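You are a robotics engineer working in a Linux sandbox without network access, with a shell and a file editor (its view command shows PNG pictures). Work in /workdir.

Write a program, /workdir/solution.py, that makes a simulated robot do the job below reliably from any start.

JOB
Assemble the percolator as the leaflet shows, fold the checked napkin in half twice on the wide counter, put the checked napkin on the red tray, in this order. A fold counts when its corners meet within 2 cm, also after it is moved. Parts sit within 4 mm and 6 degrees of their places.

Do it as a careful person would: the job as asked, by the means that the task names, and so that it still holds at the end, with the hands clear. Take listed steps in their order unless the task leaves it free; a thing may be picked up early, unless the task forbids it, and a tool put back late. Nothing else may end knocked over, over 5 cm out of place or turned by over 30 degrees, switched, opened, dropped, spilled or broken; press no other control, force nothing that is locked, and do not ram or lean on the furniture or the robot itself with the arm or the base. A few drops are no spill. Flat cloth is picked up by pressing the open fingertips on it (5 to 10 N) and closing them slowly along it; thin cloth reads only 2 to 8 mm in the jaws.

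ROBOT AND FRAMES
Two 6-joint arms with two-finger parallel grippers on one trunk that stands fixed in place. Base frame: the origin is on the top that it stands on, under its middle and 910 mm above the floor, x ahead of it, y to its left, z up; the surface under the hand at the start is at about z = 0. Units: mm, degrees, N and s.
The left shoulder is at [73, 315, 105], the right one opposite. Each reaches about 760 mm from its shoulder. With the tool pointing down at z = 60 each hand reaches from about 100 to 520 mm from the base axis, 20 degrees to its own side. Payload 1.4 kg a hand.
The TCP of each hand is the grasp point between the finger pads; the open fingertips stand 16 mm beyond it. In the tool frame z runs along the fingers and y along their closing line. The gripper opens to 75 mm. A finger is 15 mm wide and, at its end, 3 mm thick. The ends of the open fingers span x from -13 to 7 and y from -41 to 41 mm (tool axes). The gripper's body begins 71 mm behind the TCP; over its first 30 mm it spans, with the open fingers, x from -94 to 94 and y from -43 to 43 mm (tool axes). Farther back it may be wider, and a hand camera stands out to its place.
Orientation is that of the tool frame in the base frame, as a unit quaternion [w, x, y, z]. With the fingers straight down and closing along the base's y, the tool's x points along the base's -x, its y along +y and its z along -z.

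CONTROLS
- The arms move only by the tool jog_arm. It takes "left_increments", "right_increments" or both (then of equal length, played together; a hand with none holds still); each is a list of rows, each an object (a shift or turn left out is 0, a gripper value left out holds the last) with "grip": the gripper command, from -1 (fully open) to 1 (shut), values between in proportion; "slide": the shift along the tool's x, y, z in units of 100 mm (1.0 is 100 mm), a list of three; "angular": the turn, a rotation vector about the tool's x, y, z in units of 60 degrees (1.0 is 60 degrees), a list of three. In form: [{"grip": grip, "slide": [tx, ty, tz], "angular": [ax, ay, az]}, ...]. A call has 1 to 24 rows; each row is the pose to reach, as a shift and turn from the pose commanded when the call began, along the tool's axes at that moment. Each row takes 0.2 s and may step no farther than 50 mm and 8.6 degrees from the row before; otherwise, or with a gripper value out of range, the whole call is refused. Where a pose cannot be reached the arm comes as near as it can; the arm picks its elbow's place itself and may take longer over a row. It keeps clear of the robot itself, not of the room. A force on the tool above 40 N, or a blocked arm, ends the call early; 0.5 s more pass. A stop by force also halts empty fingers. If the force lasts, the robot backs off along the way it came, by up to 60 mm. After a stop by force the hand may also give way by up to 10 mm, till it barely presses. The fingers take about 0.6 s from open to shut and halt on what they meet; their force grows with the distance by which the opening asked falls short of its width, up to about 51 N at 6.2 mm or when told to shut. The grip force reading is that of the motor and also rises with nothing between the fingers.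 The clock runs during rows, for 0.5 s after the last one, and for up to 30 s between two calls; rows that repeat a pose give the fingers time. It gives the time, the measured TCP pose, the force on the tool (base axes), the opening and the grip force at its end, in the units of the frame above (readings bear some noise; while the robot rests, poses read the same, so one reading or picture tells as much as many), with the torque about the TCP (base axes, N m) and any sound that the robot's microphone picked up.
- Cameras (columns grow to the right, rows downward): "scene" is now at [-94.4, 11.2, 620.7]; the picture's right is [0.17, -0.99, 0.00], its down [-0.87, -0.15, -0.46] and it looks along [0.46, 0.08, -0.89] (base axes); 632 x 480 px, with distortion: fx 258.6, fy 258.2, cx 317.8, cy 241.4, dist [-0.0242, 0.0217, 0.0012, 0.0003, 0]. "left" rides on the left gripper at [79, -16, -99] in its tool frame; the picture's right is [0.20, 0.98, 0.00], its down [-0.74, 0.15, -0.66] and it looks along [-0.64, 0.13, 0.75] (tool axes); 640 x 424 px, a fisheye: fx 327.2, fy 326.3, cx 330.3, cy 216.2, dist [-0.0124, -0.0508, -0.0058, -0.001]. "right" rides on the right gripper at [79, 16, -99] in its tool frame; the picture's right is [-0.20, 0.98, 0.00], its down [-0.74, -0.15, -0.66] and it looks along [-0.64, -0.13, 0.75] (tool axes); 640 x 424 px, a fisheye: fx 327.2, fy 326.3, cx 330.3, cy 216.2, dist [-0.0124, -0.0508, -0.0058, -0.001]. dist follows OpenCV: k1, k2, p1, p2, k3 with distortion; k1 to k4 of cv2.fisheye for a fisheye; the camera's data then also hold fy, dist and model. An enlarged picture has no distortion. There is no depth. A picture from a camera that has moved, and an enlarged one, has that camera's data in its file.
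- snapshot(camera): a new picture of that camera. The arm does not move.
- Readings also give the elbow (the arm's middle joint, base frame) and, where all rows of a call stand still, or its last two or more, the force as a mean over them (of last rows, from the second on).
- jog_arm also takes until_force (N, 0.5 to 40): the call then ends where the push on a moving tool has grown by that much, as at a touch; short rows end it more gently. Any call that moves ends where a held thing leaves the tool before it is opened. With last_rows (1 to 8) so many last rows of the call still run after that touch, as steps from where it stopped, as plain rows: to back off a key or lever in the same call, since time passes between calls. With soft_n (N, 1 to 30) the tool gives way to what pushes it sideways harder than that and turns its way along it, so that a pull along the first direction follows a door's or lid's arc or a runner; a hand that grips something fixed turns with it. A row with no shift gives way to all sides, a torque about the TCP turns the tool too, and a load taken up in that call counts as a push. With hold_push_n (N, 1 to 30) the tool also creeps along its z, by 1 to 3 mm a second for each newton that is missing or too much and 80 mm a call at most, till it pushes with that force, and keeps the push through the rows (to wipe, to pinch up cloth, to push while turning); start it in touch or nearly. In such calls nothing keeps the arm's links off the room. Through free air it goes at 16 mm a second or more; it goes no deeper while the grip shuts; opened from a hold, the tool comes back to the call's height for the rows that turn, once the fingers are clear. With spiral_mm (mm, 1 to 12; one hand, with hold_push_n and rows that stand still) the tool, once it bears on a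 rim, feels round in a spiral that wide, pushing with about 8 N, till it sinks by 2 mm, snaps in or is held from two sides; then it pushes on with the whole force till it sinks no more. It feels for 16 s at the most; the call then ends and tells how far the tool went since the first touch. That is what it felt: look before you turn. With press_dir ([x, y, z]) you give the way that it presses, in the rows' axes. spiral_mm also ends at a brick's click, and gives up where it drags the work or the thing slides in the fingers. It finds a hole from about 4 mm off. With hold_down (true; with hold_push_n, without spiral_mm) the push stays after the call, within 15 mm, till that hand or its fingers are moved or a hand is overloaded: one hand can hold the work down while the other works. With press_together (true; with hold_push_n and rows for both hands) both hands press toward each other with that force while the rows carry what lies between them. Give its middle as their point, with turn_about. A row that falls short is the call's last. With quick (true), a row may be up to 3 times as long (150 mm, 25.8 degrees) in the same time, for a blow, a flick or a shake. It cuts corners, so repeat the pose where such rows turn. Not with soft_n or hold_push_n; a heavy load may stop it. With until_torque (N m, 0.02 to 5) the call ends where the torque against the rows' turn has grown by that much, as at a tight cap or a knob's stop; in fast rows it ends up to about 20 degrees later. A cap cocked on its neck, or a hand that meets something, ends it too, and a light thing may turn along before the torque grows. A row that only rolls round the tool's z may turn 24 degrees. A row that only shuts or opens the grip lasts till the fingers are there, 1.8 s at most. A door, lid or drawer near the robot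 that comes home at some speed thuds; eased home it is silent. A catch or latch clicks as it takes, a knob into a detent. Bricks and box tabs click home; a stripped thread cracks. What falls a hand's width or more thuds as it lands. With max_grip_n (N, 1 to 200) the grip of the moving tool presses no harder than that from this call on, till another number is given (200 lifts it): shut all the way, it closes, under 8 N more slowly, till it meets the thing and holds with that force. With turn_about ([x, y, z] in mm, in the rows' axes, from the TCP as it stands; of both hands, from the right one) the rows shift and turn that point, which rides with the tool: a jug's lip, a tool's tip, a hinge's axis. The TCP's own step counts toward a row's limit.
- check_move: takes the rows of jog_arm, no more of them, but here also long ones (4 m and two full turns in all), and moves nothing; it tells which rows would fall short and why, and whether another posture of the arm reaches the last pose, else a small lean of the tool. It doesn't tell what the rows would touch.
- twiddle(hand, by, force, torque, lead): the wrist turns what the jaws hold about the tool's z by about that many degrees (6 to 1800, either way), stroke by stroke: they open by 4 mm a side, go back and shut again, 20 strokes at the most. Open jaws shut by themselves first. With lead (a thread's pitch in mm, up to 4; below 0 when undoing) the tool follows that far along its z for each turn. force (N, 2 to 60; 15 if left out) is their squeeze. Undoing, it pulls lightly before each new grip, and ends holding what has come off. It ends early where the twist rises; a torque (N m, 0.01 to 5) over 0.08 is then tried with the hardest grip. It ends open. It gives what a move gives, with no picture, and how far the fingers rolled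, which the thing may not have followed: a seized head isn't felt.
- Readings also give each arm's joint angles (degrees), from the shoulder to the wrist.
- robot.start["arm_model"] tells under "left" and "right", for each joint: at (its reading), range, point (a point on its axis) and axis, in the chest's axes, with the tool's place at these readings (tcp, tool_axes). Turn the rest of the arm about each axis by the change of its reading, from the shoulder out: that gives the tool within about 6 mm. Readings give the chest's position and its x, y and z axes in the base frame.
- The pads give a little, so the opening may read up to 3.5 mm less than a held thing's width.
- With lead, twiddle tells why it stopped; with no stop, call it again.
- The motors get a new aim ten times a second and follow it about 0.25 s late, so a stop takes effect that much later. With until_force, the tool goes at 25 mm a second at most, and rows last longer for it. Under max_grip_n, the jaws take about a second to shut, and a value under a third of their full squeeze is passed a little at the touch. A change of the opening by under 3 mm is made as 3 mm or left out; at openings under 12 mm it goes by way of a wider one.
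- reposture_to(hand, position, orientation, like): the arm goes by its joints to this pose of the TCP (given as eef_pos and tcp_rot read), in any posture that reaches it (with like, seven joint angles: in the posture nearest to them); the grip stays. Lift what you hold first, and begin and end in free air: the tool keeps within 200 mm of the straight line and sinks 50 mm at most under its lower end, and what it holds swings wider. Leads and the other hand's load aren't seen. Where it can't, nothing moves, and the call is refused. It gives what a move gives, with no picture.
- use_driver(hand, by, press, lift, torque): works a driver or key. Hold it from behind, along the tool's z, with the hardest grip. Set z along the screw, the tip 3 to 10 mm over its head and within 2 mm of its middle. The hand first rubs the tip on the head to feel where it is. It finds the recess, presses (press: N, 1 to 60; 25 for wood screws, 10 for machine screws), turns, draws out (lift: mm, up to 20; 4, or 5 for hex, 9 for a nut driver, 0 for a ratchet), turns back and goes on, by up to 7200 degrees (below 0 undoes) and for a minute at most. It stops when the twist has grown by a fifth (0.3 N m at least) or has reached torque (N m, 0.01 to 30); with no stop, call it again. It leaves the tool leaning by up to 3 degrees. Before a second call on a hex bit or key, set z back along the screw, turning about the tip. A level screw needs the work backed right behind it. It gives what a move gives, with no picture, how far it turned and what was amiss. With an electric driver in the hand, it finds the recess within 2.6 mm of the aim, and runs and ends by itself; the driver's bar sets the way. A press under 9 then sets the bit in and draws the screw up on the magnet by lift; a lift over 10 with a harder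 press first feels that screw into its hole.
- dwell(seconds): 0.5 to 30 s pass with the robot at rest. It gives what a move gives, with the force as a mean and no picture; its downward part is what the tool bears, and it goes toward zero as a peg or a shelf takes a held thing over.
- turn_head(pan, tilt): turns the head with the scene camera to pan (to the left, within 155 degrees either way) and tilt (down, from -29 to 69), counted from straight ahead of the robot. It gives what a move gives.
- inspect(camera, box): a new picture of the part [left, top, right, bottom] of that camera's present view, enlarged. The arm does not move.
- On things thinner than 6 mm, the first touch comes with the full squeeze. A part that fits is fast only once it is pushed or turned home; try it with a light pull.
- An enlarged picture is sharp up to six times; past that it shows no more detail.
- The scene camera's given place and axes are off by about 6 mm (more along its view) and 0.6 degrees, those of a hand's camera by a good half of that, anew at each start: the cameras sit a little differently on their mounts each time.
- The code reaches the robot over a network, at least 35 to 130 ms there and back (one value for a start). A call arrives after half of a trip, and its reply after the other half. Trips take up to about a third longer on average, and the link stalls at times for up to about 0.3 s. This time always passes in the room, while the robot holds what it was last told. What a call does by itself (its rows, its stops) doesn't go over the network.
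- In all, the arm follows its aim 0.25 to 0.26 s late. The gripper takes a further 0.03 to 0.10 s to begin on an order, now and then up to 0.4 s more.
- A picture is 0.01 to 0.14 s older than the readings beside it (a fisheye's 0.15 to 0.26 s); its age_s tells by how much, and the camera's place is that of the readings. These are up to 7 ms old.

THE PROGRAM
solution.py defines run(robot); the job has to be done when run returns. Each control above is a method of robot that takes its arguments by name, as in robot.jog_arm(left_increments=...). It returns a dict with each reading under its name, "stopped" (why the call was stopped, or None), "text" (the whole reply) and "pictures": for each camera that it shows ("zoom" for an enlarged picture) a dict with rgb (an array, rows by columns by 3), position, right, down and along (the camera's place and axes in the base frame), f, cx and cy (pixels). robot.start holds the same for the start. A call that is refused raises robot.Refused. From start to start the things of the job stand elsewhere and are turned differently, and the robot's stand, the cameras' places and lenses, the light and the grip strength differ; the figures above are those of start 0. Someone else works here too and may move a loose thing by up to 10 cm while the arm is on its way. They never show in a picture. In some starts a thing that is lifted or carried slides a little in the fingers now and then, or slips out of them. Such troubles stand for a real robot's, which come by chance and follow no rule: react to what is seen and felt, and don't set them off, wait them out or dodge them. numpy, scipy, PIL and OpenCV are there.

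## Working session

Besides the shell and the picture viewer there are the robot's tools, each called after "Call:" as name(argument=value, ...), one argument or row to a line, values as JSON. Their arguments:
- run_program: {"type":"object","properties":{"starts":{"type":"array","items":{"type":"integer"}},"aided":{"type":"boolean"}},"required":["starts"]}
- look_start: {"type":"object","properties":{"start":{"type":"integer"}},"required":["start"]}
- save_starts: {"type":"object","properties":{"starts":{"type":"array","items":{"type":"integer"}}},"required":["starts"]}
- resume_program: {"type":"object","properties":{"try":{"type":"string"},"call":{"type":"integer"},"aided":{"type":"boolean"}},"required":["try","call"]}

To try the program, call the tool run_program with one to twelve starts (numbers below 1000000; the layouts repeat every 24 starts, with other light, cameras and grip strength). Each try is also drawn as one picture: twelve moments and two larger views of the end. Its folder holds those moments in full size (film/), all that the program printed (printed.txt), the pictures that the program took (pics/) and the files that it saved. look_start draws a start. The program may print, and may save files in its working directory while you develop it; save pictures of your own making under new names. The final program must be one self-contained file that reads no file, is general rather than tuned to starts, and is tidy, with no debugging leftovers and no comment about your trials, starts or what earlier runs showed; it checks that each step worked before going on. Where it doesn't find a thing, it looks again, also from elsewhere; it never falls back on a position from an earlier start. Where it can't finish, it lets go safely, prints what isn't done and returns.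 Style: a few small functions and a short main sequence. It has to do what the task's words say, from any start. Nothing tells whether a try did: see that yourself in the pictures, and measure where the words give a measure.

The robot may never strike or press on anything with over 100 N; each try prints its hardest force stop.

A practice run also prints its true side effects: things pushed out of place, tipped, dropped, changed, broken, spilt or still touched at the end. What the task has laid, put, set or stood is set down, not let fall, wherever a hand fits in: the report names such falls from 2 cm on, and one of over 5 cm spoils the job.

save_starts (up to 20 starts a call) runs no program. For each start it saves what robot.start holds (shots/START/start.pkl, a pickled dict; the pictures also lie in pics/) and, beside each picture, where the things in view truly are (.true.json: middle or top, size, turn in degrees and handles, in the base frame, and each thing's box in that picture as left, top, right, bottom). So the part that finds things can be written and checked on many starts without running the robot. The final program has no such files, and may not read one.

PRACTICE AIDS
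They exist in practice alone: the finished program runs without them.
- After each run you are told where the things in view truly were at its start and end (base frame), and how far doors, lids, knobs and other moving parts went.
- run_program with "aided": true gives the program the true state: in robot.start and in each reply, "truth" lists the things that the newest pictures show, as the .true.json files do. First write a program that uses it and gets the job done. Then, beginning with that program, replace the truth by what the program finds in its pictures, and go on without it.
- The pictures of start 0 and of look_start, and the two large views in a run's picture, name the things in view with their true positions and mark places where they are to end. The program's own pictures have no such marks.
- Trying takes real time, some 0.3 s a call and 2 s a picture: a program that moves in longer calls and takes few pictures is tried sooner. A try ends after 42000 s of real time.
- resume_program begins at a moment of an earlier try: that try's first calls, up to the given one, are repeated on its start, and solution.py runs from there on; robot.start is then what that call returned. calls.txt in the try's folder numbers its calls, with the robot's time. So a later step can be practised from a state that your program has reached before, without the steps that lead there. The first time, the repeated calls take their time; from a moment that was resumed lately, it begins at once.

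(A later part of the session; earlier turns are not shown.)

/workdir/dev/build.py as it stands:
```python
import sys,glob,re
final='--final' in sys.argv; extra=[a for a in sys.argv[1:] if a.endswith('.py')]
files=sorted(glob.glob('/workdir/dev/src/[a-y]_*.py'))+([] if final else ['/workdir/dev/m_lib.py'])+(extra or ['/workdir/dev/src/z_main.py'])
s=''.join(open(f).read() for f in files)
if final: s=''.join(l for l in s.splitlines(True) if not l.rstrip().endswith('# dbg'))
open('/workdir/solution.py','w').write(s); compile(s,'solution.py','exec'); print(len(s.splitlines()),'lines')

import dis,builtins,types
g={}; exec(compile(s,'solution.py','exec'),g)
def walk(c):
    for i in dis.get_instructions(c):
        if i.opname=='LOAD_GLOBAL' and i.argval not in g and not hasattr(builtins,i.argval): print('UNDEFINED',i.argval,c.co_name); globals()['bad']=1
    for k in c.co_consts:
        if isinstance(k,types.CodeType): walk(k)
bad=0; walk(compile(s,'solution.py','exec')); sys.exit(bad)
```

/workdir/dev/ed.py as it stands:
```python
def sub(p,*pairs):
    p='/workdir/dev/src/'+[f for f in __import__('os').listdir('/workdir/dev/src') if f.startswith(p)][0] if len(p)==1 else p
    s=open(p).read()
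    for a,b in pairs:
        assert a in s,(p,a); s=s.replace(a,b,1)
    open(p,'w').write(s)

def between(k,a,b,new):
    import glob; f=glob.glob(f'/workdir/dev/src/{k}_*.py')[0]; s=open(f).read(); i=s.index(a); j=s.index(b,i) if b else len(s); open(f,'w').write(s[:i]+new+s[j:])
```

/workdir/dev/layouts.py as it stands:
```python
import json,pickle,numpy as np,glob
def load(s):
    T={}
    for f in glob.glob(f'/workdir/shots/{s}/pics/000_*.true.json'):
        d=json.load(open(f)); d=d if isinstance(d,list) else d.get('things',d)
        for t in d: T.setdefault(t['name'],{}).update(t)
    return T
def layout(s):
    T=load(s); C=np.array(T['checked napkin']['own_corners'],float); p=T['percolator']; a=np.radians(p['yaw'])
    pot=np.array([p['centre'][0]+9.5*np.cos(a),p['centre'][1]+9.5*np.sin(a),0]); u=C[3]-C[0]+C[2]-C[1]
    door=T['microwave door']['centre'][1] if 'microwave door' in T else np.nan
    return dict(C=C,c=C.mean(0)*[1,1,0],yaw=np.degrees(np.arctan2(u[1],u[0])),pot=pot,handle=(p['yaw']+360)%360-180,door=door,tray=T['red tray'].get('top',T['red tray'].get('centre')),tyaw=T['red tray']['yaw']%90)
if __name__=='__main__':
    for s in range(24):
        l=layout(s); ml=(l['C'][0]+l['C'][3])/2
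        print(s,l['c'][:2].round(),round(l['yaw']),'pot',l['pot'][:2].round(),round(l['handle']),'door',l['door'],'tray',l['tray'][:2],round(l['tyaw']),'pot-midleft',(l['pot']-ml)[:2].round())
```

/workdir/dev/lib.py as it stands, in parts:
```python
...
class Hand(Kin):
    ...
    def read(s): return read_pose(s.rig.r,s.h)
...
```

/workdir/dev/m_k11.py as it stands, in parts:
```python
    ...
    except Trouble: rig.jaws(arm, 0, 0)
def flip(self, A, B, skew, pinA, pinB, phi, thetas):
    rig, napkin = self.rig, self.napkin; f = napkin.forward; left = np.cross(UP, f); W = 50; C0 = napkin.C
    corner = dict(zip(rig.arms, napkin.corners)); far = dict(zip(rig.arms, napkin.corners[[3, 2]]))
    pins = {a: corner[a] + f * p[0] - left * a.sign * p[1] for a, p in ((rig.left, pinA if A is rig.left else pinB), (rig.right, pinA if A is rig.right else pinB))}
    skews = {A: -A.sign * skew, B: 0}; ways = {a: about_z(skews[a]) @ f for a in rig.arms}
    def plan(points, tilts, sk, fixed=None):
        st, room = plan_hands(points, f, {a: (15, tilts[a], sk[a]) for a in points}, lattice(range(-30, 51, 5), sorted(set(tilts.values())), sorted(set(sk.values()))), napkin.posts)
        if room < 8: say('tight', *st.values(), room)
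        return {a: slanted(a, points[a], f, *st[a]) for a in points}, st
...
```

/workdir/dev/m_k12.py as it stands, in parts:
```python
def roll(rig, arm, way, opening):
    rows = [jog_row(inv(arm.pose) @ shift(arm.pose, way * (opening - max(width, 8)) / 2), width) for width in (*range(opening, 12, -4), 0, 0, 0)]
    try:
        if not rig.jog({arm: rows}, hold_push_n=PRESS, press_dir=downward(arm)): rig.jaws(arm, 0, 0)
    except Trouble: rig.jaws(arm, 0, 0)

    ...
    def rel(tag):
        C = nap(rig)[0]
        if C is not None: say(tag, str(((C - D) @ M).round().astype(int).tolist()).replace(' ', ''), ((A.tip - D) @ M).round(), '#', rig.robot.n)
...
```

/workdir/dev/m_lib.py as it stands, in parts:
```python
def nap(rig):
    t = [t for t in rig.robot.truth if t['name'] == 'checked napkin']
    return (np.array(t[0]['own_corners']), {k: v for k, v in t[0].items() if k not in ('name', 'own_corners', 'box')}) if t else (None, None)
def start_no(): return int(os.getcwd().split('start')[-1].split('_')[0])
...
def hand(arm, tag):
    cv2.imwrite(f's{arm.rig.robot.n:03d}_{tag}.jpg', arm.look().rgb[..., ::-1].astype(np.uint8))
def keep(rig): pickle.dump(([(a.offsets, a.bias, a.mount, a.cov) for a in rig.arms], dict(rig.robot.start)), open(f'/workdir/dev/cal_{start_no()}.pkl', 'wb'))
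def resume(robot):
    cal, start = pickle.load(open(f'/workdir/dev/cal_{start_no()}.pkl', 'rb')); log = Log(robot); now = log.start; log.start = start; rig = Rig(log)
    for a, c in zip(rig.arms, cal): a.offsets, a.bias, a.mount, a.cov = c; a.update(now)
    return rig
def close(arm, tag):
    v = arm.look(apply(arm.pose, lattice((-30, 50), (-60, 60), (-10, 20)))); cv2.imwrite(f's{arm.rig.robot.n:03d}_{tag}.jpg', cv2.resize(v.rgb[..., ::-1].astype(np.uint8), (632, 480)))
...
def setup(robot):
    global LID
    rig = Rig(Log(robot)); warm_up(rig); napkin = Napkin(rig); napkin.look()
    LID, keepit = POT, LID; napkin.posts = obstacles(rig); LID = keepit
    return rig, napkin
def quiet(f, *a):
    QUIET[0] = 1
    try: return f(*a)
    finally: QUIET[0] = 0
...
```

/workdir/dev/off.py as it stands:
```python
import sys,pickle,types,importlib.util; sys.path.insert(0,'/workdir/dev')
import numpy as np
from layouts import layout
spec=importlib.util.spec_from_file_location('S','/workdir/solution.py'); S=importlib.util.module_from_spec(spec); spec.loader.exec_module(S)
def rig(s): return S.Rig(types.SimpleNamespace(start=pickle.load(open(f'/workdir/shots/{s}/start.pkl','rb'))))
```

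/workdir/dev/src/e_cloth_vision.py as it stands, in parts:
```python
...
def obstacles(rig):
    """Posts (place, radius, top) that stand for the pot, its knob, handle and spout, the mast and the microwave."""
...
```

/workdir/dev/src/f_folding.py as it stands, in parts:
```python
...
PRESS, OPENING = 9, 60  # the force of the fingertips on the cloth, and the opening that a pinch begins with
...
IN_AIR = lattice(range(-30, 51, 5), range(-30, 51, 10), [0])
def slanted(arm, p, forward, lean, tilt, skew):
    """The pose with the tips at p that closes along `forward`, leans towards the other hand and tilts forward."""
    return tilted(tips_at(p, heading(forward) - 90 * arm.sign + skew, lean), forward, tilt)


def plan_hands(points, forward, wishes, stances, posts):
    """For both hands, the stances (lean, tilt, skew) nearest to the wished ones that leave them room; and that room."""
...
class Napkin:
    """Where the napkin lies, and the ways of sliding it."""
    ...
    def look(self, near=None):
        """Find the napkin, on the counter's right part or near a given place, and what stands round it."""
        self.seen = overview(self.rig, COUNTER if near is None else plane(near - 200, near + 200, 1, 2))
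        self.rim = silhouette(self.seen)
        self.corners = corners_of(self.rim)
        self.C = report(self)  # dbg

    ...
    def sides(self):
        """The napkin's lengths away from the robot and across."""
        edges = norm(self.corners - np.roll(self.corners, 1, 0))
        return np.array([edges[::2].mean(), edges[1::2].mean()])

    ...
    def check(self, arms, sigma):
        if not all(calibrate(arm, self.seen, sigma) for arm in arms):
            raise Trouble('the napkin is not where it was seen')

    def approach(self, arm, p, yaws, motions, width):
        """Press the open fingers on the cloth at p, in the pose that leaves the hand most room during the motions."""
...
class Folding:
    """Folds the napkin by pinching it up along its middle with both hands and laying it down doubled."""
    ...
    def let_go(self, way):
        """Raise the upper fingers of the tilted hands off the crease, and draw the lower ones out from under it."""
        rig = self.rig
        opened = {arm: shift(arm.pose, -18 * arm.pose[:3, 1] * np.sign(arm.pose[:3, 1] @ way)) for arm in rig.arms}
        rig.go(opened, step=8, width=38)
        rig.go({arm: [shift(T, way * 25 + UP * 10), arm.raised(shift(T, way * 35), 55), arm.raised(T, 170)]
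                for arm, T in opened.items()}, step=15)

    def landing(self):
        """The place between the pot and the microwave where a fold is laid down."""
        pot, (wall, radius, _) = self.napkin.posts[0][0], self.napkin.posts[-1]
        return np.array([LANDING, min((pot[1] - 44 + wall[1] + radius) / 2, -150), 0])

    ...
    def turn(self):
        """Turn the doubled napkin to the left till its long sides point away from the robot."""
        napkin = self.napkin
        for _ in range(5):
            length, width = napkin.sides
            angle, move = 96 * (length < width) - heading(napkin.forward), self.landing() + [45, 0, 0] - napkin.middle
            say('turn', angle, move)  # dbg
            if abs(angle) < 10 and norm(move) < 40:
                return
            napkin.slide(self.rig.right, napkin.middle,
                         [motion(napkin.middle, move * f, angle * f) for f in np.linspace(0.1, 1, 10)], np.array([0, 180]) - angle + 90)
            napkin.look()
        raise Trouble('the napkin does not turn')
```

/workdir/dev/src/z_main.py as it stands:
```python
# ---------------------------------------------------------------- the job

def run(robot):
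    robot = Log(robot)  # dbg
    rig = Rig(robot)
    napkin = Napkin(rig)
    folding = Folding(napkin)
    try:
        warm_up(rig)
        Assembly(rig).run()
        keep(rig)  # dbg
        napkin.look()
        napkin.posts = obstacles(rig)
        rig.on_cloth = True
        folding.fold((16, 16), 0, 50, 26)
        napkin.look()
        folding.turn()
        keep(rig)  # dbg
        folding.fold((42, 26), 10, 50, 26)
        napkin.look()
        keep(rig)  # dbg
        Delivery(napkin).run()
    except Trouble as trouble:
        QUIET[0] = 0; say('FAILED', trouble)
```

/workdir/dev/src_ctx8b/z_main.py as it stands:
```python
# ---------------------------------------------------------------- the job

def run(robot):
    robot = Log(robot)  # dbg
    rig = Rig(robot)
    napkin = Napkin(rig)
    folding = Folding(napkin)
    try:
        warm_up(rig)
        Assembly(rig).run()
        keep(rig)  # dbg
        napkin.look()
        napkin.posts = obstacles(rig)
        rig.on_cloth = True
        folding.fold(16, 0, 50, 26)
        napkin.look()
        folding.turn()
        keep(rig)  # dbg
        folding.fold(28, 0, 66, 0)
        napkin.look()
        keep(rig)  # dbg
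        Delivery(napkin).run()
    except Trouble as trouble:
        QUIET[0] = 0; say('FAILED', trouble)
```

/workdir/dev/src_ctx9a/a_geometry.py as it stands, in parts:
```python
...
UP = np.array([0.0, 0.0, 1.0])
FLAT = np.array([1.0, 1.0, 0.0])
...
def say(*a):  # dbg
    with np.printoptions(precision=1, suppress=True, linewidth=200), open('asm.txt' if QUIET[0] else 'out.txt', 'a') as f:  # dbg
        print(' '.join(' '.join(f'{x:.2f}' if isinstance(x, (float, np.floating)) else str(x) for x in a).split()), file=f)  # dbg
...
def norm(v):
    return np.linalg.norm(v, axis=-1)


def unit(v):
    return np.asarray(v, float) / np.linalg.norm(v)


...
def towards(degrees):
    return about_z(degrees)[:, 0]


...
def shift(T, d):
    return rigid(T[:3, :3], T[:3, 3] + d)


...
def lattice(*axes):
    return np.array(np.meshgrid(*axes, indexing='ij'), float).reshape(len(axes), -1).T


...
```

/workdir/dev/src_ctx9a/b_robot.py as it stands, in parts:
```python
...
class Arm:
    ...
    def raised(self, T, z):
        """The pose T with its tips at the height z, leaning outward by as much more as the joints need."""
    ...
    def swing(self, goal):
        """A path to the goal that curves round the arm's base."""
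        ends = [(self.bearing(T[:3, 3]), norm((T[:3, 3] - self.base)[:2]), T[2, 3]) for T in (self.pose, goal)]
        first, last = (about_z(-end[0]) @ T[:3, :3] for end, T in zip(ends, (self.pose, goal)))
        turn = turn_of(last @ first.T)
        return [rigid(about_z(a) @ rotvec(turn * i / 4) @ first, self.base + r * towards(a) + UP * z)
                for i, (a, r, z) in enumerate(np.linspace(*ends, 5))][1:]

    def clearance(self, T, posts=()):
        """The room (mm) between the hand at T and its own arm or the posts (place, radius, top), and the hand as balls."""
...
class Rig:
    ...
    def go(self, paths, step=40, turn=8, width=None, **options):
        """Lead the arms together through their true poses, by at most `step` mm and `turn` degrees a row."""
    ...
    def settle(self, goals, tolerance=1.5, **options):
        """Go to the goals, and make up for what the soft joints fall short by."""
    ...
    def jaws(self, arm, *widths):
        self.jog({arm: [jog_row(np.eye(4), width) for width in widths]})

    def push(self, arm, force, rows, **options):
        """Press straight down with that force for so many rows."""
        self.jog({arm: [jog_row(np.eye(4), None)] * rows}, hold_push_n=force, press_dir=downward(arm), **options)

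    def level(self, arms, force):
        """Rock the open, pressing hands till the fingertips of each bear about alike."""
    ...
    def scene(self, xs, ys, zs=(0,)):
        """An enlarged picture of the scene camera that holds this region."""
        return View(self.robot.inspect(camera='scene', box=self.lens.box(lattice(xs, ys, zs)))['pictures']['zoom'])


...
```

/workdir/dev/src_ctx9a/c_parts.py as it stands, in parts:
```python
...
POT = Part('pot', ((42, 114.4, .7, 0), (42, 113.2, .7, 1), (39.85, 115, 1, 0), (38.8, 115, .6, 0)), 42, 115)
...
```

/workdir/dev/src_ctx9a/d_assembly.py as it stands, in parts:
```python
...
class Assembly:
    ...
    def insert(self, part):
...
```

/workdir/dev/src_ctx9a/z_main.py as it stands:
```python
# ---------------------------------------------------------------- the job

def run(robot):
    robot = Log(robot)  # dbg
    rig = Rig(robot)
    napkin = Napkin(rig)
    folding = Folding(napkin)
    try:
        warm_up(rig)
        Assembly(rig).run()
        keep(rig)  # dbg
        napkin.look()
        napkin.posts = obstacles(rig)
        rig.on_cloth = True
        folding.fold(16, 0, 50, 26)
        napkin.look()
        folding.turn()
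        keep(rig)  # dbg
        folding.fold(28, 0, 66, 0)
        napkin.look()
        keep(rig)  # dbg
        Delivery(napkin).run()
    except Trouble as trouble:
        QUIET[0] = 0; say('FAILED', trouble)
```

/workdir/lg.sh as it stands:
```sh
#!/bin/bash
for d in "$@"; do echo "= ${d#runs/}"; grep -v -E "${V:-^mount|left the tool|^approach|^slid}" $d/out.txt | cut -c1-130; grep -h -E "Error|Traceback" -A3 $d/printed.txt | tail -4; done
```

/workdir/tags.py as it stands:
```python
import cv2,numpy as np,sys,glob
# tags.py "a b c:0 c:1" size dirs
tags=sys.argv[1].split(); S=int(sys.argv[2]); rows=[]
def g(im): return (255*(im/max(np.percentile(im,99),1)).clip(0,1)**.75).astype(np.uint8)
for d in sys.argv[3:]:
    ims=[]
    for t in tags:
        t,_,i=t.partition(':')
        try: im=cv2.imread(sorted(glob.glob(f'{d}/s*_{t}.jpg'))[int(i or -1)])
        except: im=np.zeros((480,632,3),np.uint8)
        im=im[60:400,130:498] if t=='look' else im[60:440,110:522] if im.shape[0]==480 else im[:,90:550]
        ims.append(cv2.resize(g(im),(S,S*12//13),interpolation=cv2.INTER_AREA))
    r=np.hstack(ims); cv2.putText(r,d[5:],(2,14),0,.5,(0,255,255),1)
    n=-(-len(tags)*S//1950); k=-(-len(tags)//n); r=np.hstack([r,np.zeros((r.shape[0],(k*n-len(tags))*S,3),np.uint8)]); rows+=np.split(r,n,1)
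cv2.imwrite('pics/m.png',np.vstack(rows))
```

Call:
resume_program(
  try="078_start29",
  call=25,
  aided=true,
)

```text
start 29: the program crashed; ended at 34 s after 4 calls; force stops 0; side effects: none; picture: runs/079_start29/film.png
truly, at the start (base frame, mm): percolator middle [386.0, 98.0, 58.0], turned -168.0 degrees; pump stem middle [278.0, 461.0, 56.0], turned 86.0 degrees; coil spring middle [329.0, 393.0, 12.0], turned 86.0 degrees; coffee strainer middle [263.0, 336.0, 22.0], turned 86.0 degrees; spreader disc middle [394.0, 326.0, 10.0], turned 86.0 degrees; percolator lid middle [395.0, 450.0, 24.0], turned 86.0 degrees; checked napkin middle [353.0, -197.0, 0.0], its own corners [[136.0, -73.0, 1.0], [228.0, -403.0, 1.0], [560.0, -318.0, 1.0], [468.0, 12.0, 1.0]], 100% lying open; wide counter top [400.0, 70.0, 0.0], turned -90.0 degrees; red tray top [333.0, 397.0, 4.0], turned 86.0 degrees; red tray middle [333.0, 397.0, 6.0], turned 86.0 degrees; microwave door middle [481.0, -493.0, 144.0], turned to 0.0 degrees (shut 0.0, open 100.0); microwave time dial middle [236.0, -468.0, 149.0], turned to 0.0 degrees (shut 0.0, open 330.0); microwave stop button middle [258.0, -477.0, 47.0], slid to -0.0 (shut 0.0, open 2.0); orange t-shirt middle [195.0, 794.0, 2.0], its own corners (two of the hem, then the upper outer ends) [[362.0, 1025.0, 2.0], [29.0, 1025.0, 2.0], [-57.0, 679.0, 3.0], [447.0, 679.0, 3.0]], the middle of its top edge [195.0, 591.0, 2.0], 100% lying open; microwave start button middle [214.0, -477.0, 47.0], slid to -0.0 (shut 0.0, open 2.0); microwave turntable middle [472.0, -663.0, 49.0], turned to 0.0 degrees (shut 0.0, open 90.0)
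truly, at the end (base frame, mm): percolator middle [386.0, 98.0, 58.0], turned -168.0 degrees; pump stem middle [278.0, 461.0, 56.0], turned 86.0 degrees; coil spring middle [329.0, 393.0, 12.0], turned 86.0 degrees; coffee strainer middle [263.0, 336.0, 22.0], turned 86.0 degrees; spreader disc middle [394.0, 326.0, 10.0], turned 86.0 degrees; percolator lid middle [395.0, 450.0, 24.0], turned 86.0 degrees; checked napkin middle [353.0, -197.0, 0.0], its own corners [[136.0, -73.0, 1.0], [228.0, -403.0, 1.0], [560.0, -318.0, 1.0], [468.0, 12.0, 1.0]], 100% lying open; red tray top [333.0, 397.0, 4.0], turned 86.0 degrees; microwave time dial middle [236.0, -468.0, 149.0], turned to 0.0 degrees (shut 0.0, open 330.0); microwave door middle [481.0, -493.0, 144.0], turned to 0.0 degrees (shut 0.0, open 100.0); microwave stop button middle [258.0, -477.0, 47.0], slid to -0.0 (shut 0.0, open 2.0); red tray middle [333.0, 397.0, 6.0], turned 86.0 degrees; microwave start button middle [214.0, -477.0, 47.0], slid to -0.0 (shut 0.0, open 2.0); glass dish middle [425.0, -678.0, 296.0], turned 180.0 degrees
truly, parts that move: microwave door turns from 0 (shut) to 100 (open) degrees: 0 at the start, 0 to 0 on the way, 0 at the end; microwave time dial turns from 0 (shut) to 330 (open) degrees: 0 at the start, 0 to 0 on the way, 0 at the end; microwave stop button slides from 0 (shut) to 2 (open) mm: -0 at the start, -0 to -0 on the way, -0 at the end; microwave start button slides from 0 (shut) to 2 (open) mm: -0 at the start, -0 to -0 on the way, -0 at the end; microwave turntable turns from 0 (shut) to 90 (open) degrees: 0 at the start, 0 to 0 on the way, 0 at the end
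Traceback (most recent call last):
  File "solution.py", line 1398, in run
    napkin.approach(A, pin - d * W / 2, [heading(d) - 90 * A.sign], [np.eye(4)], W); rig.level([A], PRESS)
    ~~~~~~~~~~~~~~~^^^^^^^^^^^^^^^^^^^^^^^^^^^^^^^^^^^^^^^^^^^^^^^^^^^^^^^^^^^^^^^^
  File "solution.py", line 1073, in approach
    raise Trouble('there is no room for the hand')
<run_path>.Trouble: there is no room for the hand
```

```bash
cd /workdir && ./lg.sh runs/079*; python3 tags.py "c:0 c:1 c:2 c:3 c:4 a s" 400 runs/079*
```

```text
= 079_start29
start [[2,-2,1],[7,341,1],[349,343,1],[344,0,1]] [134. 276. 378.] # 4
Traceback (most recent call last):
```

```bash
cd /workdir && wc -l runs/078_start29/calls.txt; sed -n 308,311p runs/078_start29/calls.txt
```

```text
354 runs/078_start29/calls.txt
308 367.8 s jog_arm
309 371.6 s jog_arm
310 371.7 s inspect
311 376.7 s jog_arm
```

Call:
resume_program(
  try="078_start29",
  call=310,
  aided=true,
)

```text
start 29: the program ran to its end; ended at 407 s after 38 calls; force stops 0; side effects: gingham napkin is still touched; picture: runs/080_start29/film.png
truly, at the start (base frame, mm): percolator middle [386.0, 98.0, 58.0], turned -168.0 degrees; pump stem middle [278.0, 461.0, 56.0], turned 86.0 degrees; coil spring middle [329.0, 393.0, 12.0], turned 86.0 degrees; coffee strainer middle [263.0, 336.0, 22.0], turned 86.0 degrees; spreader disc middle [394.0, 326.0, 10.0], turned 86.0 degrees; percolator lid middle [395.0, 450.0, 24.0], turned 86.0 degrees; checked napkin middle [353.0, -197.0, 0.0], its own corners [[136.0, -73.0, 1.0], [228.0, -403.0, 1.0], [560.0, -318.0, 1.0], [468.0, 12.0, 1.0]], 100% lying open; wide counter top [400.0, 70.0, 0.0], turned -90.0 degrees; red tray top [333.0, 397.0, 4.0],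 turned 86.0 degrees; red tray middle [333.0, 397.0, 6.0], turned 86.0 degrees; microwave door middle [481.0, -493.0, 144.0], turned to 0.0 degrees (shut 0.0, open 100.0); microwave time dial middle [236.0, -468.0, 149.0], turned to 0.0 degrees (shut 0.0, open 330.0); microwave stop button middle [258.0, -477.0, 47.0], slid to -0.0 (shut 0.0, open 2.0); orange t-shirt middle [195.0, 794.0, 2.0], its own corners (two of the hem, then the upper outer ends) [[362.0, 1025.0, 2.0], [29.0, 1025.0, 2.0], [-57.0, 679.0, 3.0], [447.0, 679.0, 3.0]], the middle of its top edge [195.0, 591.0, 2.0], 100% lying open; microwave start button middle [214.0, -477.0, 47.0], slid to -0.0 (shut 0.0, open 2.0); microwave turntable middle [472.0, -663.0, 49.0], turned to 0.0 degrees (shut 0.0, open 90.0)
truly, at the end (base frame, mm): percolator middle [386.0, 99.0, 58.0], turned -169.0 degrees; percolator lid middle [376.0, 97.0, 129.0], turned 29.0 degrees; checked napkin middle [411.0, -201.0, 5.0], its own corners [[230.0, -127.0, 1.0], [575.0, -116.0, 1.0], [575.0, -118.0, 1.0], [233.0, -139.0, 3.0]], 50% lying open; wide counter top [400.0, 70.0, 0.0], turned -90.0 degrees; red tray top [333.0, 397.0, 4.0], turned 86.0 degrees; microwave stop button middle [258.0, -477.0, 47.0], slid to -0.0 (shut 0.0, open 2.0); microwave start button middle [214.0, -477.0, 47.0], slid to -0.0 (shut 0.0, open 2.0); microwave time dial middle [236.0, -468.0, 149.0], turned to 0.0 degrees (shut 0.0, open 330.0); microwave door middle [481.0, -493.0, 144.0], turned to 0.0 degrees (shut 0.0, open 100.0); toaster cancel button middle [-10.0, -495.0, 38.0], slid to -0.0 (shut 0.0, open 2.0); toaster browning dial middle [-70.0, -492.0, 38.0], turned to 100.0 degrees (shut 0.0, open 250.0); microwave turntable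 middle [472.0, -663.0, 49.0], turned to 0.0 degrees (shut 0.0, open 90.0)
truly, parts that move: microwave door turns from 0 (shut) to 100 (open) degrees: 0 at the start, 0 to 0 on the way, 0 at the end; microwave time dial turns from 0 (shut) to 330 (open) degrees: 0 at the start, 0 to 0 on the way, 0 at the end; microwave stop button slides from 0 (shut) to 2 (open) mm: -0 at the start, -0 to -0 on the way, -0 at the end; microwave start button slides from 0 (shut) to 2 (open) mm: -0 at the start, -0 to -0 on the way, -0 at the end; microwave turntable turns from 0 (shut) to 90 (open) degrees: 0 at the start, 0 to 0 on the way, 0 at the end; back bar stool seat turns from -90 (shut) to 90 (open) degrees: 0 at the start, 0 to 0 on the way, 0 at the end; toaster browning dial turns from 0 (shut) to 250 (open) degrees: 100 at the start, 100 to 100 on the way, 100 at the end; toaster cancel button slides from 0 (shut) to 2 (open) mm: -0 at the start, -0 to -0 on the way, -0 at the end
```

```bash
cd /workdir && ./lg.sh runs/080*; python3 tags.py "c:0 c:1 c:2 c:3 c:4 a s" 400 runs/080*
```

```text
= 080_start29
start [[-2,-2,1],[342,-4,1],[349,1,1],[6,2,2]] [ 92. 186. 377.] # 3
A 2.90 # 10
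NOTE None ['left hand out of reach, approached as far as the arm can: row 15 (row 15: the arm would meet the other arm; short by 4
NOTE None ['left hand out of reach, approached as far as the arm can: row 1 (row 1: the arm would meet the other arm; short by 15.
NOTE None ['right hand out of reach, approached as far as the arm can: row 2 (row 2: the arm would meet the other arm; short by 10
NOTE None ['right hand out of reach, approached as far as the arm can: row 1 (row 1: the arm would meet the other arm; short by 6.
NOTE None ['right hand out of reach, approached as far as the arm can: row 1 (row 1: the arm would meet the other arm; short by 7.
NOTE None ['right hand out of reach, approached as far as the arm can: row 1 (row 1: the arm would meet the other arm; short by 10
NOTE None ['right hand out of reach, approached as far as the arm can: row 1 (row 1: the arm would meet the other arm; short by 14
NOTE None ['right hand out of reach, approached as far as the arm can: row 1 (row 1: the arm would meet the other arm; short by 15
60,100 [[-18,11,1],[327,-3,1],[327,-1,1],[-15,23,3]] [ 43. 149. 28.] # 20
NOTE None ['right hand out of reach, approached as far as the arm can: row 1 (row 1: the arm would meet the other arm; short by 10
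NOTE None ['right hand out of reach, approached as far as the arm can: row 1 (row 1: the arm would meet the other arm; short by 20
NOTE None ['right hand out of reach, approached as far as the arm can: row 1 (row 1: the arm would meet the other arm; short by 19
90,115 [[-18,11,1],[327,-3,1],[327,-1,1],[-15,23,3]] [ 43. 149. 28.] # 24
NOTE None ['right hand out of reach, approached as far as the arm can: row 1 (row 1: the arm would meet the other arm; short by 9.
NOTE None ['right hand out of reach, approached as far as the arm can: row 1 (row 1: the arm would meet the other arm; short by 24
NOTE None ['right hand out of reach, approached as far as the arm can: row 1 (row 1: the arm would meet the other arm; short by 23
110,125 [[-18,11,1],[327,-3,1],[327,-1,1],[-15,23,3]] [ 43. 149. 28.] # 28
NOTE None ['right hand out of reach, approached as far as the arm can: row 1 (row 1: the arm would meet the other arm; short by 10
NOTE None ['right hand out of reach, approached as far as the arm can: row 1 (row 1: the arm would meet the other arm; short by 26
NOTE None ['right hand out of reach, approached as far as the arm can: row 1 (row 1: the arm would meet the other arm; short by 25
110,140 [[-18,11,1],[327,-3,1],[327,-1,1],[-15,23,3]] [ 43. 149. 28.] # 32
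NOTE None ['right hand out of reach, approached as far as the arm can: row 1 (row 1: the arm would meet the other arm; short by 10
NOTE None ['right hand out of reach, approached as far as the arm can: row 1 (row 1: the arm would meet the other arm; short by 27
NOTE None ['right hand out of reach, approached as far as the arm can: row 1 (row 1: the arm would meet the other arm; short by 29
135,140 [[-18,11,1],[327,-3,1],[327,-1,1],[-15,23,3]] [ 43. 149. 28.] # 36
```

```bash
cd /workdir && cat > lg.sh <<'E'
#!/bin/bash
for d in "$@"; do echo "= ${d#runs/}"; grep -v -E "${V:-^mount|left the tool|^approach|^slid}" $d/out.txt | sed -e 's/NOTE None ..//; s/ out of reach, approached as far as the arm can: row [0-9]* (row [0-9]*//; s/ (1 is at the shoulder)//' | uniq -w 34 | cut -c1-130; done
E
cat > /tmp/r.py <<'E'
import sys; sys.path.insert(0,'/workdir/dev')
from off import *
R=rig(3); f=S.towards(0); left=S.towards(90); A,B=R.right,R.left; UP=S.UP; norm=S.norm
posts=[(np.array([386,98,0.]),44,118),(S.MAST,30,600),(np.array([330,-448-5000,0.]),5000,300)]
D=np.array([250,-120,0.]); K=D-left*168; d=S.unit(f+left); pin=K+d*34
def ap(TA,TB):
    (ra,a),(rb,b)=A.clearance(TA,posts),B.clearance(TB,posts); a=a[:,None]
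    return round(ra),round(rb),round(np.min(norm(a[...,:3]-b[...,:3])-a[...,3]-b[...,3])-40)
for sa in ((30,0,20),(30,0,0),(45,0,0),(45,0,20),(45,-15,0),(55,0,0)):
  TA=S.slanted(A,pin+d*110+UP*125,f,*sa)
  print(sa,*[ap(TA,S.slanted(B,D+f*25-left*25+UP*z,f,*sb)) for sb,z in (((15,20,0),10),((30,20,0),10),((15,40,0),15),((30,20,20),10),((30,20,40),10),((30,20,20),70))])
E
python3 /tmp/r.py
```

```text
(30, 0, 20) (102, 119, 10) (102, 91, 29) (102, 75, 38) (102, 75, 43) (102, 66, 52) (102, 75, 20)
(30, 0, 0) (93, 119, -1) (93, 91, 22) (93, 75, 31) (93, 75, 36) (93, 66, 44) (93, 75, 13)
(45, 0, 0) (79, 119, 8) (79, 91, 28) (79, 75, 34) (79, 75, 42) (79, 66, 49) (79, 75, 18)
(45, 0, 20) (-103, 119, 17) (-103, 91, 37) (-103, 75, 44) (-103, 75, 51) (-103, 66, 59) (-103, 75, 27)
(45, -15, 0) (-99, 119, 16) (-99, 91, 35) (-99, 75, 44) (-99, 75, 49) (-99, 66, 58) (-99, 75, 26)
(55, 0, 0) (76, 119, 10) (76, 91, 31) (76, 75, 36) (76, 75, 45) (76, 66, 52) (76, 75, 21)
```

```bash
cd /workdir && python3 - <<'E'
s=open('dev/m_k12.py').read()
i=s.index("    napkin.approach(A")
s=s[:i]+'''    T = slanted(A, pin - d * W / 2, f, 5, 0, 45)
    rig.go({A: A.swing(A.raised(T, 210))}, width=W); rig.go({A: A.raised(T, 110)}); napkin.check([A], .5); rig.go({A: A.raised(T, 45)}); napkin.check([A], .5)
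    rig.settle({A: shift(T, UP * 20)}, step=25); rig.push(A, PRESS, 10, hold_down=True); rig.level([A], PRESS)
    roll(rig, A, d, W); say('A', A.width, '#', rig.robot.n); keep(rig); close(A, 'b')
    rig.go({A: shift(A.pose, UP * 40)}, step=10)
    def save(v, t): cv2.imwrite(f's{rig.robot.n:03d}_{t}.jpg', cv2.resize(v.rgb[..., ::-1].astype(np.uint8), (632, 480)))
    rig.go({A: slanted(A, pin + d * 25 + UP * 65, f, 30, 0, 20)}, step=10)
    rig.go({B: B.swing(slanted(B, D + UP * 200 - f * 20 + left * 60, f, 20, 20, 10))}, width=70)
    rig.go({B: slanted(B, D + UP * 50 + left * 40, f, 25, 15, 20)})
    for s, z in ((60, 95), (90, 110), (110, 125), (110, 140), (135, 140)):
        rig.settle({A: slanted(A, pin + d * s + UP * z, f, 30, 0, 20)}, 4, step=10)
        save(B.look(D + lattice((-40, 90), (-90, 30), (0, 60))), 'c'); rel(f'{s},{z}')
    hand(A, 'a'); save(rig.scene((200, 450), (-300, -80), (0, 100)), 's')
'''
open('dev/m_k12.py','w').write(s)
E
python3 dev/build.py dev/m_k12.py
```

```text
1410 lines
```

Call:
resume_program(
  try="078_start29",
  call=310,
  aided=true,
)

```text
start 29: the program ran to its end; ended at 412 s after 38 calls; force stops 0; side effects: gingham napkin is still touched; picture: runs/081_start29/film.png
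truly, at the start (base frame, mm): percolator middle [386.0, 98.0, 58.0], turned -168.0 degrees; pump stem middle [278.0, 461.0, 56.0], turned 86.0 degrees; coil spring middle [329.0, 393.0, 12.0], turned 86.0 degrees; coffee strainer middle [263.0, 336.0, 22.0], turned 86.0 degrees; spreader disc middle [394.0, 326.0, 10.0], turned 86.0 degrees; percolator lid middle [395.0, 450.0, 24.0], turned 86.0 degrees; checked napkin middle [353.0, -197.0, 0.0], its own corners [[136.0, -73.0, 1.0], [228.0, -403.0, 1.0], [560.0, -318.0, 1.0], [468.0, 12.0, 1.0]], 100% lying open; wide counter top [400.0, 70.0, 0.0], turned -90.0 degrees; red tray top [333.0, 397.0, 4.0], turned 86.0 degrees; red tray middle [333.0, 397.0, 6.0], turned 86.0 degrees; microwave door middle [481.0, -493.0, 144.0], turned to 0.0 degrees (shut 0.0, open 100.0); microwave time dial middle [236.0, -468.0, 149.0], turned to 0.0 degrees (shut 0.0, open 330.0); microwave stop button middle [258.0, -477.0, 47.0], slid to -0.0 (shut 0.0, open 2.0); orange t-shirt middle [195.0, 794.0, 2.0], its own corners (two of the hem, then the upper outer ends) [[362.0, 1025.0, 2.0], [29.0, 1025.0, 2.0], [-57.0, 679.0, 3.0], [447.0, 679.0, 3.0]], the middle of its top edge [195.0, 591.0, 2.0], 100% lying open; microwave start button middle [214.0, -477.0, 47.0], slid to -0.0 (shut 0.0, open 2.0); microwave turntable middle [472.0, -663.0, 49.0], turned to 0.0 degrees (shut 0.0, open 90.0)
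truly, at the end (base frame, mm): percolator middle [386.0, 99.0, 58.0], turned -169.0 degrees; percolator lid middle [376.0, 97.0, 129.0], turned 29.0 degrees; checked napkin middle [445.0, -176.0, 42.0], its own corners [[285.0, -161.0, 95.0], [579.0, -116.0, 1.0], [585.0, -120.0, 2.0], [304.0, -141.0, 81.0]], 31% lying open; red tray top [333.0, 397.0, 4.0], turned 86.0 degrees; microwave time dial middle [236.0, -468.0, 149.0], turned to 0.0 degrees (shut 0.0, open 330.0); microwave door middle [481.0, -493.0, 144.0], turned to 0.0 degrees (shut 0.0, open 100.0); microwave start button middle [214.0, -477.0, 47.0], slid to -0.0 (shut 0.0, open 2.0)
truly, parts that move: microwave door turns from 0 (shut) to 100 (open) degrees: 0 at the start, 0 to 0 on the way, 0 at the end; microwave time dial turns from 0 (shut) to 330 (open) degrees: 0 at the start, 0 to 0 on the way, 0 at the end; microwave stop button slides from 0 (shut) to 2 (open) mm: -0 at the start, -0 to -0 on the way, -0 at the end; microwave start button slides from 0 (shut) to 2 (open) mm: -0 at the start, -0 to -0 on the way, -0 at the end; microwave turntable turns from 0 (shut) to 90 (open) degrees: 0 at the start, 0 to 0 on the way, 0 at the end; toaster browning dial turns from 0 (shut) to 250 (open) degrees: 100 at the start, 100 to 100 on the way, 100 at the end
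```

```bash
cd /workdir && ./lg.sh runs/081*; python3 tags.py "b c:0 c:1 c:2 c:3 c:4 a s" 400 runs/081*
```

```text
= 081_start29
start [[-2,-2,1],[342,-4,1],[349,1,1],[6,2,2]] [ 92. 186. 380.] # 3
right hand: joint 6 at its end; short by 5.0 mm and 7.0 degrees)']
A 2.30 # 21
60,95 [[8,2,65],[331,-3,1],[337,1,2],[16,8,64]] [ 84. 107. 96.] # 28
90,110 [[23,-14,77],[331,-3,1],[337,1,2],[30,-9,76]] [106. 81. 109.] # 30
110,125 [[37,-26,93],[331,-3,1],[337,1,2],[52,-31,92]] [120. 69. 125.] # 32
110,140 [[35,46,88],[331,-3,1],[337,1,2],[39,31,90]] [120. 68. 140.] # 34
135,140 [[49,62,90],[331,-3,1],[337,1,2],[60,34,79]] [137. 50. 139.] # 36
```

View /workdir/pics/m.png

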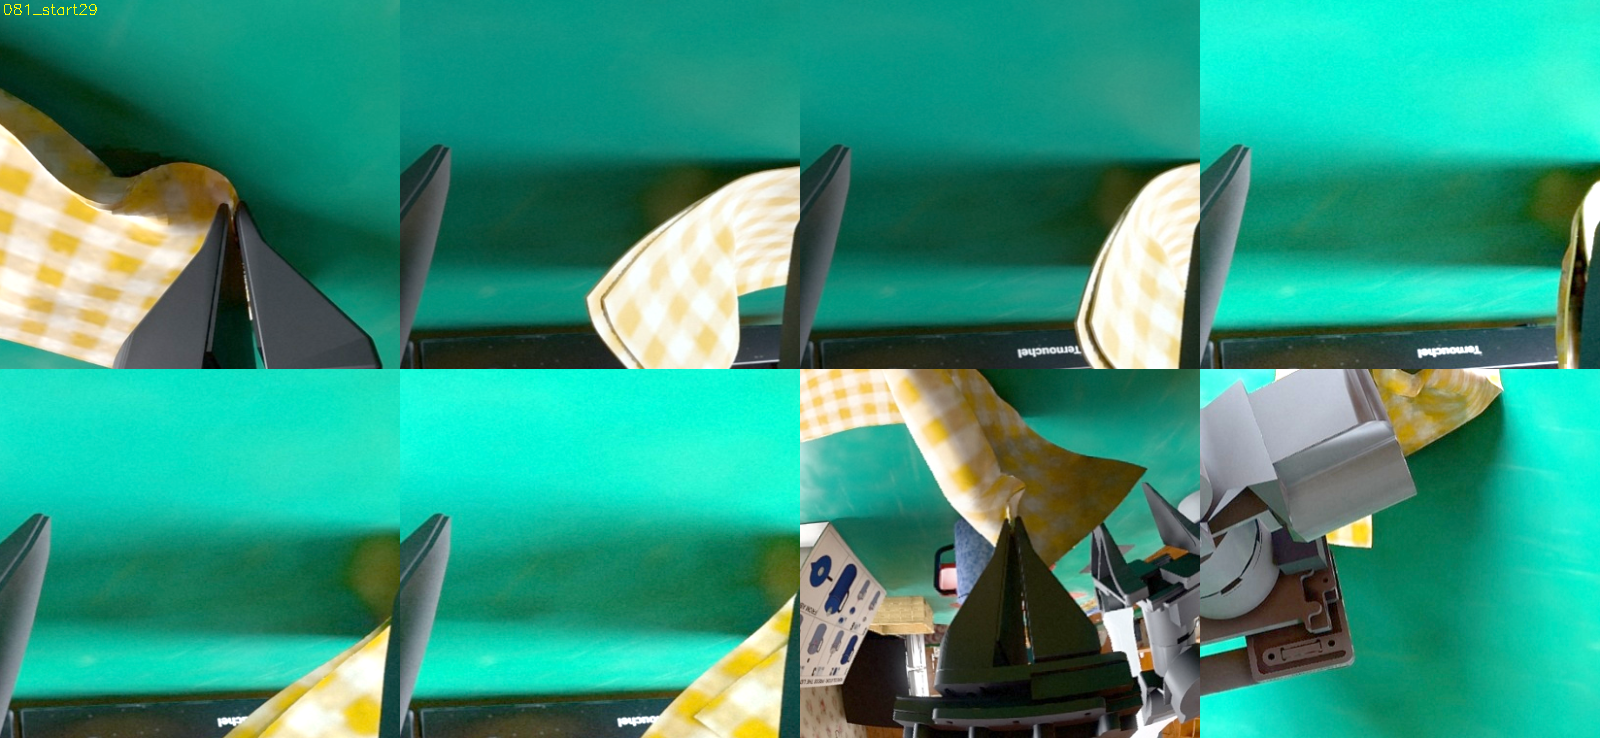

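```bash
cd /workdir; python3 - <<'E'
s=open('dev/m_k11.py').read()
head=s[:s.index('def flip')]
open('dev/m_k13.py','w').write(head+'''
def save(rig, v, t): cv2.imwrite(f's{rig.robot.n:03d}_{t}.jpg', cv2.resize(v.rgb[..., ::-1].astype(np.uint8), (632, 480)))
def flip(self):
    rig, napkin = self.rig, self.napkin
    A, B = rig.right, rig.left; f = napkin.forward; left = np.cross(UP, f); W = 50; C0 = napkin.C; M = np.c_[f, -left, UP]
    D, K, KF, DF = napkin.corners; d = unit(f + left); pin = K + d * 34
    def rel(tag, *arms):
        C = nap(rig)[0]
        say(tag, str(((C - D) @ M).round().astype(int).tolist()).replace(' ', ''), *[((a.tip - D) @ M).round() for a in arms], '#', rig.robot.n); return C
    T = slanted(A, pin - d * W / 2, f, 5, 0, 45)
    rig.go({A: A.swing(A.raised(slanted(A, pin, f, 5, 0, 20), 210))}, width=W); rig.go({A: A.raised(T, 110)}); napkin.check([A], .5); rig.go({A: A.raised(T, 45)}); napkin.check([A], .5)
    rig.settle({A: shift(T, UP * 20)}, step=25); rig.push(A, PRESS, 10, hold_down=True); rig.level([A], PRESS)
    roll(rig, A, d, W); say('A', A.width, '#', rig.robot.n); close(A, 'b')
    rig.go({A: shift(A.pose, UP * 40 + d * 8)}, step=10)
    for s, z in ((25, 65), (45, 80), (60, 95)):
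        rig.settle({A: slanted(A, pin + d * s + UP * z, f, 30, 0, 20)}, 4, step=10); hand(A, 'a'); C = rel(f'{s},{z}')
    T = slanted(B, C[[0, 3]].mean(0) + M @ [20, 19, -13], f, 22, 35, 22); back = shift(T, -T[:3, 2] * 60)
    rig.go({B: B.swing(B.raised(back, 200))}, width=60); rig.settle({B: back}, step=25); close(B, 'c')
    rig.settle({B: T}, step=10); close(B, 'c'); rig.jaws(B, 45, 30, 15, 0, 0); close(B, 'd'); say('B', B.width); rel('held', A, B)
    pins = {A: K + f * 24 + left * 24, B: D + f * 26 - left * 22}
    def through(origin, steps):
        poses = []
        for x, z, t in steps:
            points = {a: origin[a] + f * x + UP * z for a in rig.arms}
            st, room = plan_hands(points, f, {A: (35, t, 0), B: (25, t, 0)}, IN_AIR, napkin.posts)
            if room < 8: say('tight', *st.values(), room)
            poses.append({a: slanted(a, points[a], f, *st[a]) for a in points})
        rig.go({a: [P[a] for P in poses] for a in pins}, step=12)
    flap = napkin.sides[0] / 2 - 25
    through(pins, [(30, 100, 20), (10, 160, 20), (0, 235, 30)]); hand(B, 'e'); C = rel('up', A, B)
    moved = (C - C0)[[1, 2]].mean(0) * FLAT
    ends = {A: KF + moved - f * 24 + left * 24, B: DF + moved - f * 26 - left * 22}
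    through(ends, [(-75, 150, 10), (-35, 70, 0), (-8, 25, -10), (3, 14, -10)]); close(B, 'g'); rel('down', A, B)
    self.let_go(f); napkin.look()
def run(robot):
    if robot.start['t'] > 1: rig = resume(robot); napkin = Napkin(rig); quiet(napkin.look); napkin.posts = posts(rig)
    else: rig, napkin = setup(robot)
    rig.on_cloth = True; F = Folding(napkin)
    try:
        if robot.start['t'] < 1: quiet(F.fold, (16, 16), 0, 50, 26); napkin.look(); F.turn(); keep(rig)
        flip(F)
    except Trouble as t: say('FAILED', t)
''')
import sys; sys.path.insert(0,'dev')
from ed import sub
sub('f',("self.landing() + [45, 0, 0] - napkin.middle","self.landing() + [145, 0, 0] - napkin.middle"))
open('dev/m_lib.py','a').write('''def posts(rig):
    global LID
    if start_no() in (3, 29, 42): return obstacles(rig)
    LID, keepit = POT, LID; p = obstacles(rig); LID = keepit; return p
''')
E
python3 dev/build.py dev/m_k13.py
```

```text
1434 lines
```

Call:
resume_program(
  try="078_start29",
  call=310,
  aided=true,
)

```text
start 29: the program ran to its end; ended at 412 s after 35 calls; force stops 1, the hardest at 40 N; side effects: gingham napkin is still touched; picture: runs/082_start29/film.png
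truly, at the start (base frame, mm): percolator middle [386.0, 98.0, 58.0], turned -168.0 degrees; pump stem middle [278.0, 461.0, 56.0], turned 86.0 degrees; coil spring middle [329.0, 393.0, 12.0], turned 86.0 degrees; coffee strainer middle [263.0, 336.0, 22.0], turned 86.0 degrees; spreader disc middle [394.0, 326.0, 10.0], turned 86.0 degrees; percolator lid middle [395.0, 450.0, 24.0], turned 86.0 degrees; checked napkin middle [353.0, -197.0, 0.0], its own corners [[136.0, -73.0, 1.0], [228.0, -403.0, 1.0], [560.0, -318.0, 1.0], [468.0, 12.0, 1.0]], 100% lying open; wide counter top [400.0, 70.0, 0.0], turned -90.0 degrees; red tray top [333.0, 397.0, 4.0], turned 86.0 degrees; red tray middle [333.0, 397.0, 6.0], turned 86.0 degrees; microwave door middle [481.0, -493.0, 144.0], turned to 0.0 degrees (shut 0.0, open 100.0); microwave time dial middle [236.0, -468.0, 149.0], turned to 0.0 degrees (shut 0.0, open 330.0); microwave stop button middle [258.0, -477.0, 47.0], slid to -0.0 (shut 0.0, open 2.0); orange t-shirt middle [195.0, 794.0, 2.0], its own corners (two of the hem, then the upper outer ends) [[362.0, 1025.0, 2.0], [29.0, 1025.0, 2.0], [-57.0, 679.0, 3.0], [447.0, 679.0, 3.0]], the middle of its top edge [195.0, 591.0, 2.0], 100% lying open; microwave start button middle [214.0, -477.0, 47.0], slid to -0.0 (shut 0.0, open 2.0); microwave turntable middle [472.0, -663.0, 49.0], turned to 0.0 degrees (shut 0.0, open 90.0)
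truly, at the end (base frame, mm): percolator middle [386.0, 99.0, 58.0], turned -169.0 degrees; percolator lid middle [376.0, 97.0, 129.0], turned 29.0 degrees; checked napkin middle [429.0, -191.0, 12.0], its own corners [[251.0, -108.0, 16.0], [587.0, -116.0, 1.0], [594.0, -121.0, 1.0], [259.0, -116.0, 16.0]], 44% lying open; wide counter top [400.0, 70.0, 0.0], turned -90.0 degrees; microwave time dial middle [236.0, -468.0, 149.0], turned to 0.0 degrees (shut 0.0, open 330.0); microwave door middle [481.0, -493.0, 144.0], turned to 0.0 degrees (shut 0.0, open 100.0); toaster cancel button middle [-10.0, -495.0, 38.0], slid to -0.0 (shut 0.0, open 2.0)
truly, parts that move: microwave door turns from 0 (shut) to 100 (open) degrees: 0 at the start, 0 to 0 on the way, 0 at the end; microwave time dial turns from 0 (shut) to 330 (open) degrees: 0 at the start, 0 to 0 on the way, 0 at the end; microwave stop button slides from 0 (shut) to 2 (open) mm: -0 at the start, -0 to -0 on the way, -0 at the end; microwave start button slides from 0 (shut) to 2 (open) mm: -0 at the start, -0 to -0 on the way, -0 at the end; microwave turntable turns from 0 (shut) to 90 (open) degrees: 0 at the start, 0 to 0 on the way, 0 at the end; toaster browning dial turns from 0 (shut) to 250 (open) degrees: 100 at the start, 100 to 100 on the way, 100 at the end; toaster cancel button slides from 0 (shut) to 2 (open) mm: -0 at the start, -0 to -0 on the way, -0 at the end
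```

```bash
cd /workdir && ./lg.sh runs/082*; python3 tags.py "b a c:0 c:1 d e g look" 400 runs/082*
```

```text
= 082_start29
right hand: joint 6 at its end; short by 3.0 mm and 4.0 degrees)']
A 1.70 # 21
25,65 [[-1,-5,1],[339,-3,1],[346,2,1],[6,3,2]] # 25
45,80 [[0,-5,7],[339,-3,1],[346,2,1],[8,3,7]] # 27
60,95 [[3,-8,16],[339,-3,1],[346,2,1],[11,0,16]] # 29
NOTE stopped in row 1 (left hand): the force on the tool passed its limit at 40 N (the readings are from after the stop); the comm
FAILED stopped in row 1 (left hand): the force on the tool passed its limit at 40 N (the readings are from after the stop); the co
```

```bash
cd /workdir && python3 tags.py "b a:0 a:2 c:0" 400 runs/082*
```

```text
(no output)
```

View /workdir/pics/m.png

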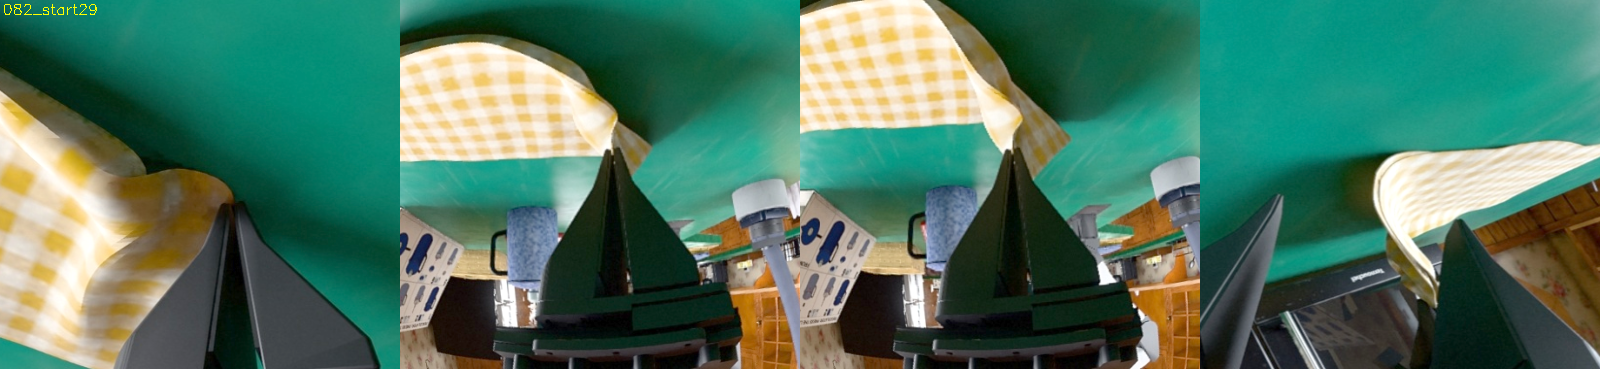

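```bash
cd /workdir && python3 - <<'E'
import sys; sys.path.insert(0,'dev')
from ed import sub
sub('dev/m_k13.py',("((25, 65), (45, 80), (60, 95)):","((25, 65), (60, 95), (72, 108), (84, 120), (96, 132), (108, 144)):"),
("C = rel(f'{s},{z}')\n","save(rig, rig.scene((190, 450), (D[1] - 190, D[1] + 50), (0, 100)), 's'); C = rel(f'{s},{z}') if s > 25 else nap(rig)[0]\n        if C[[0, 3], 2].mean() > 42: break\n"),
("    T = slanted(B, C[","    keep(rig); T = slanted(B, C["))
E
python3 dev/build.py dev/m_k13.py
```

```text
1435 lines
```

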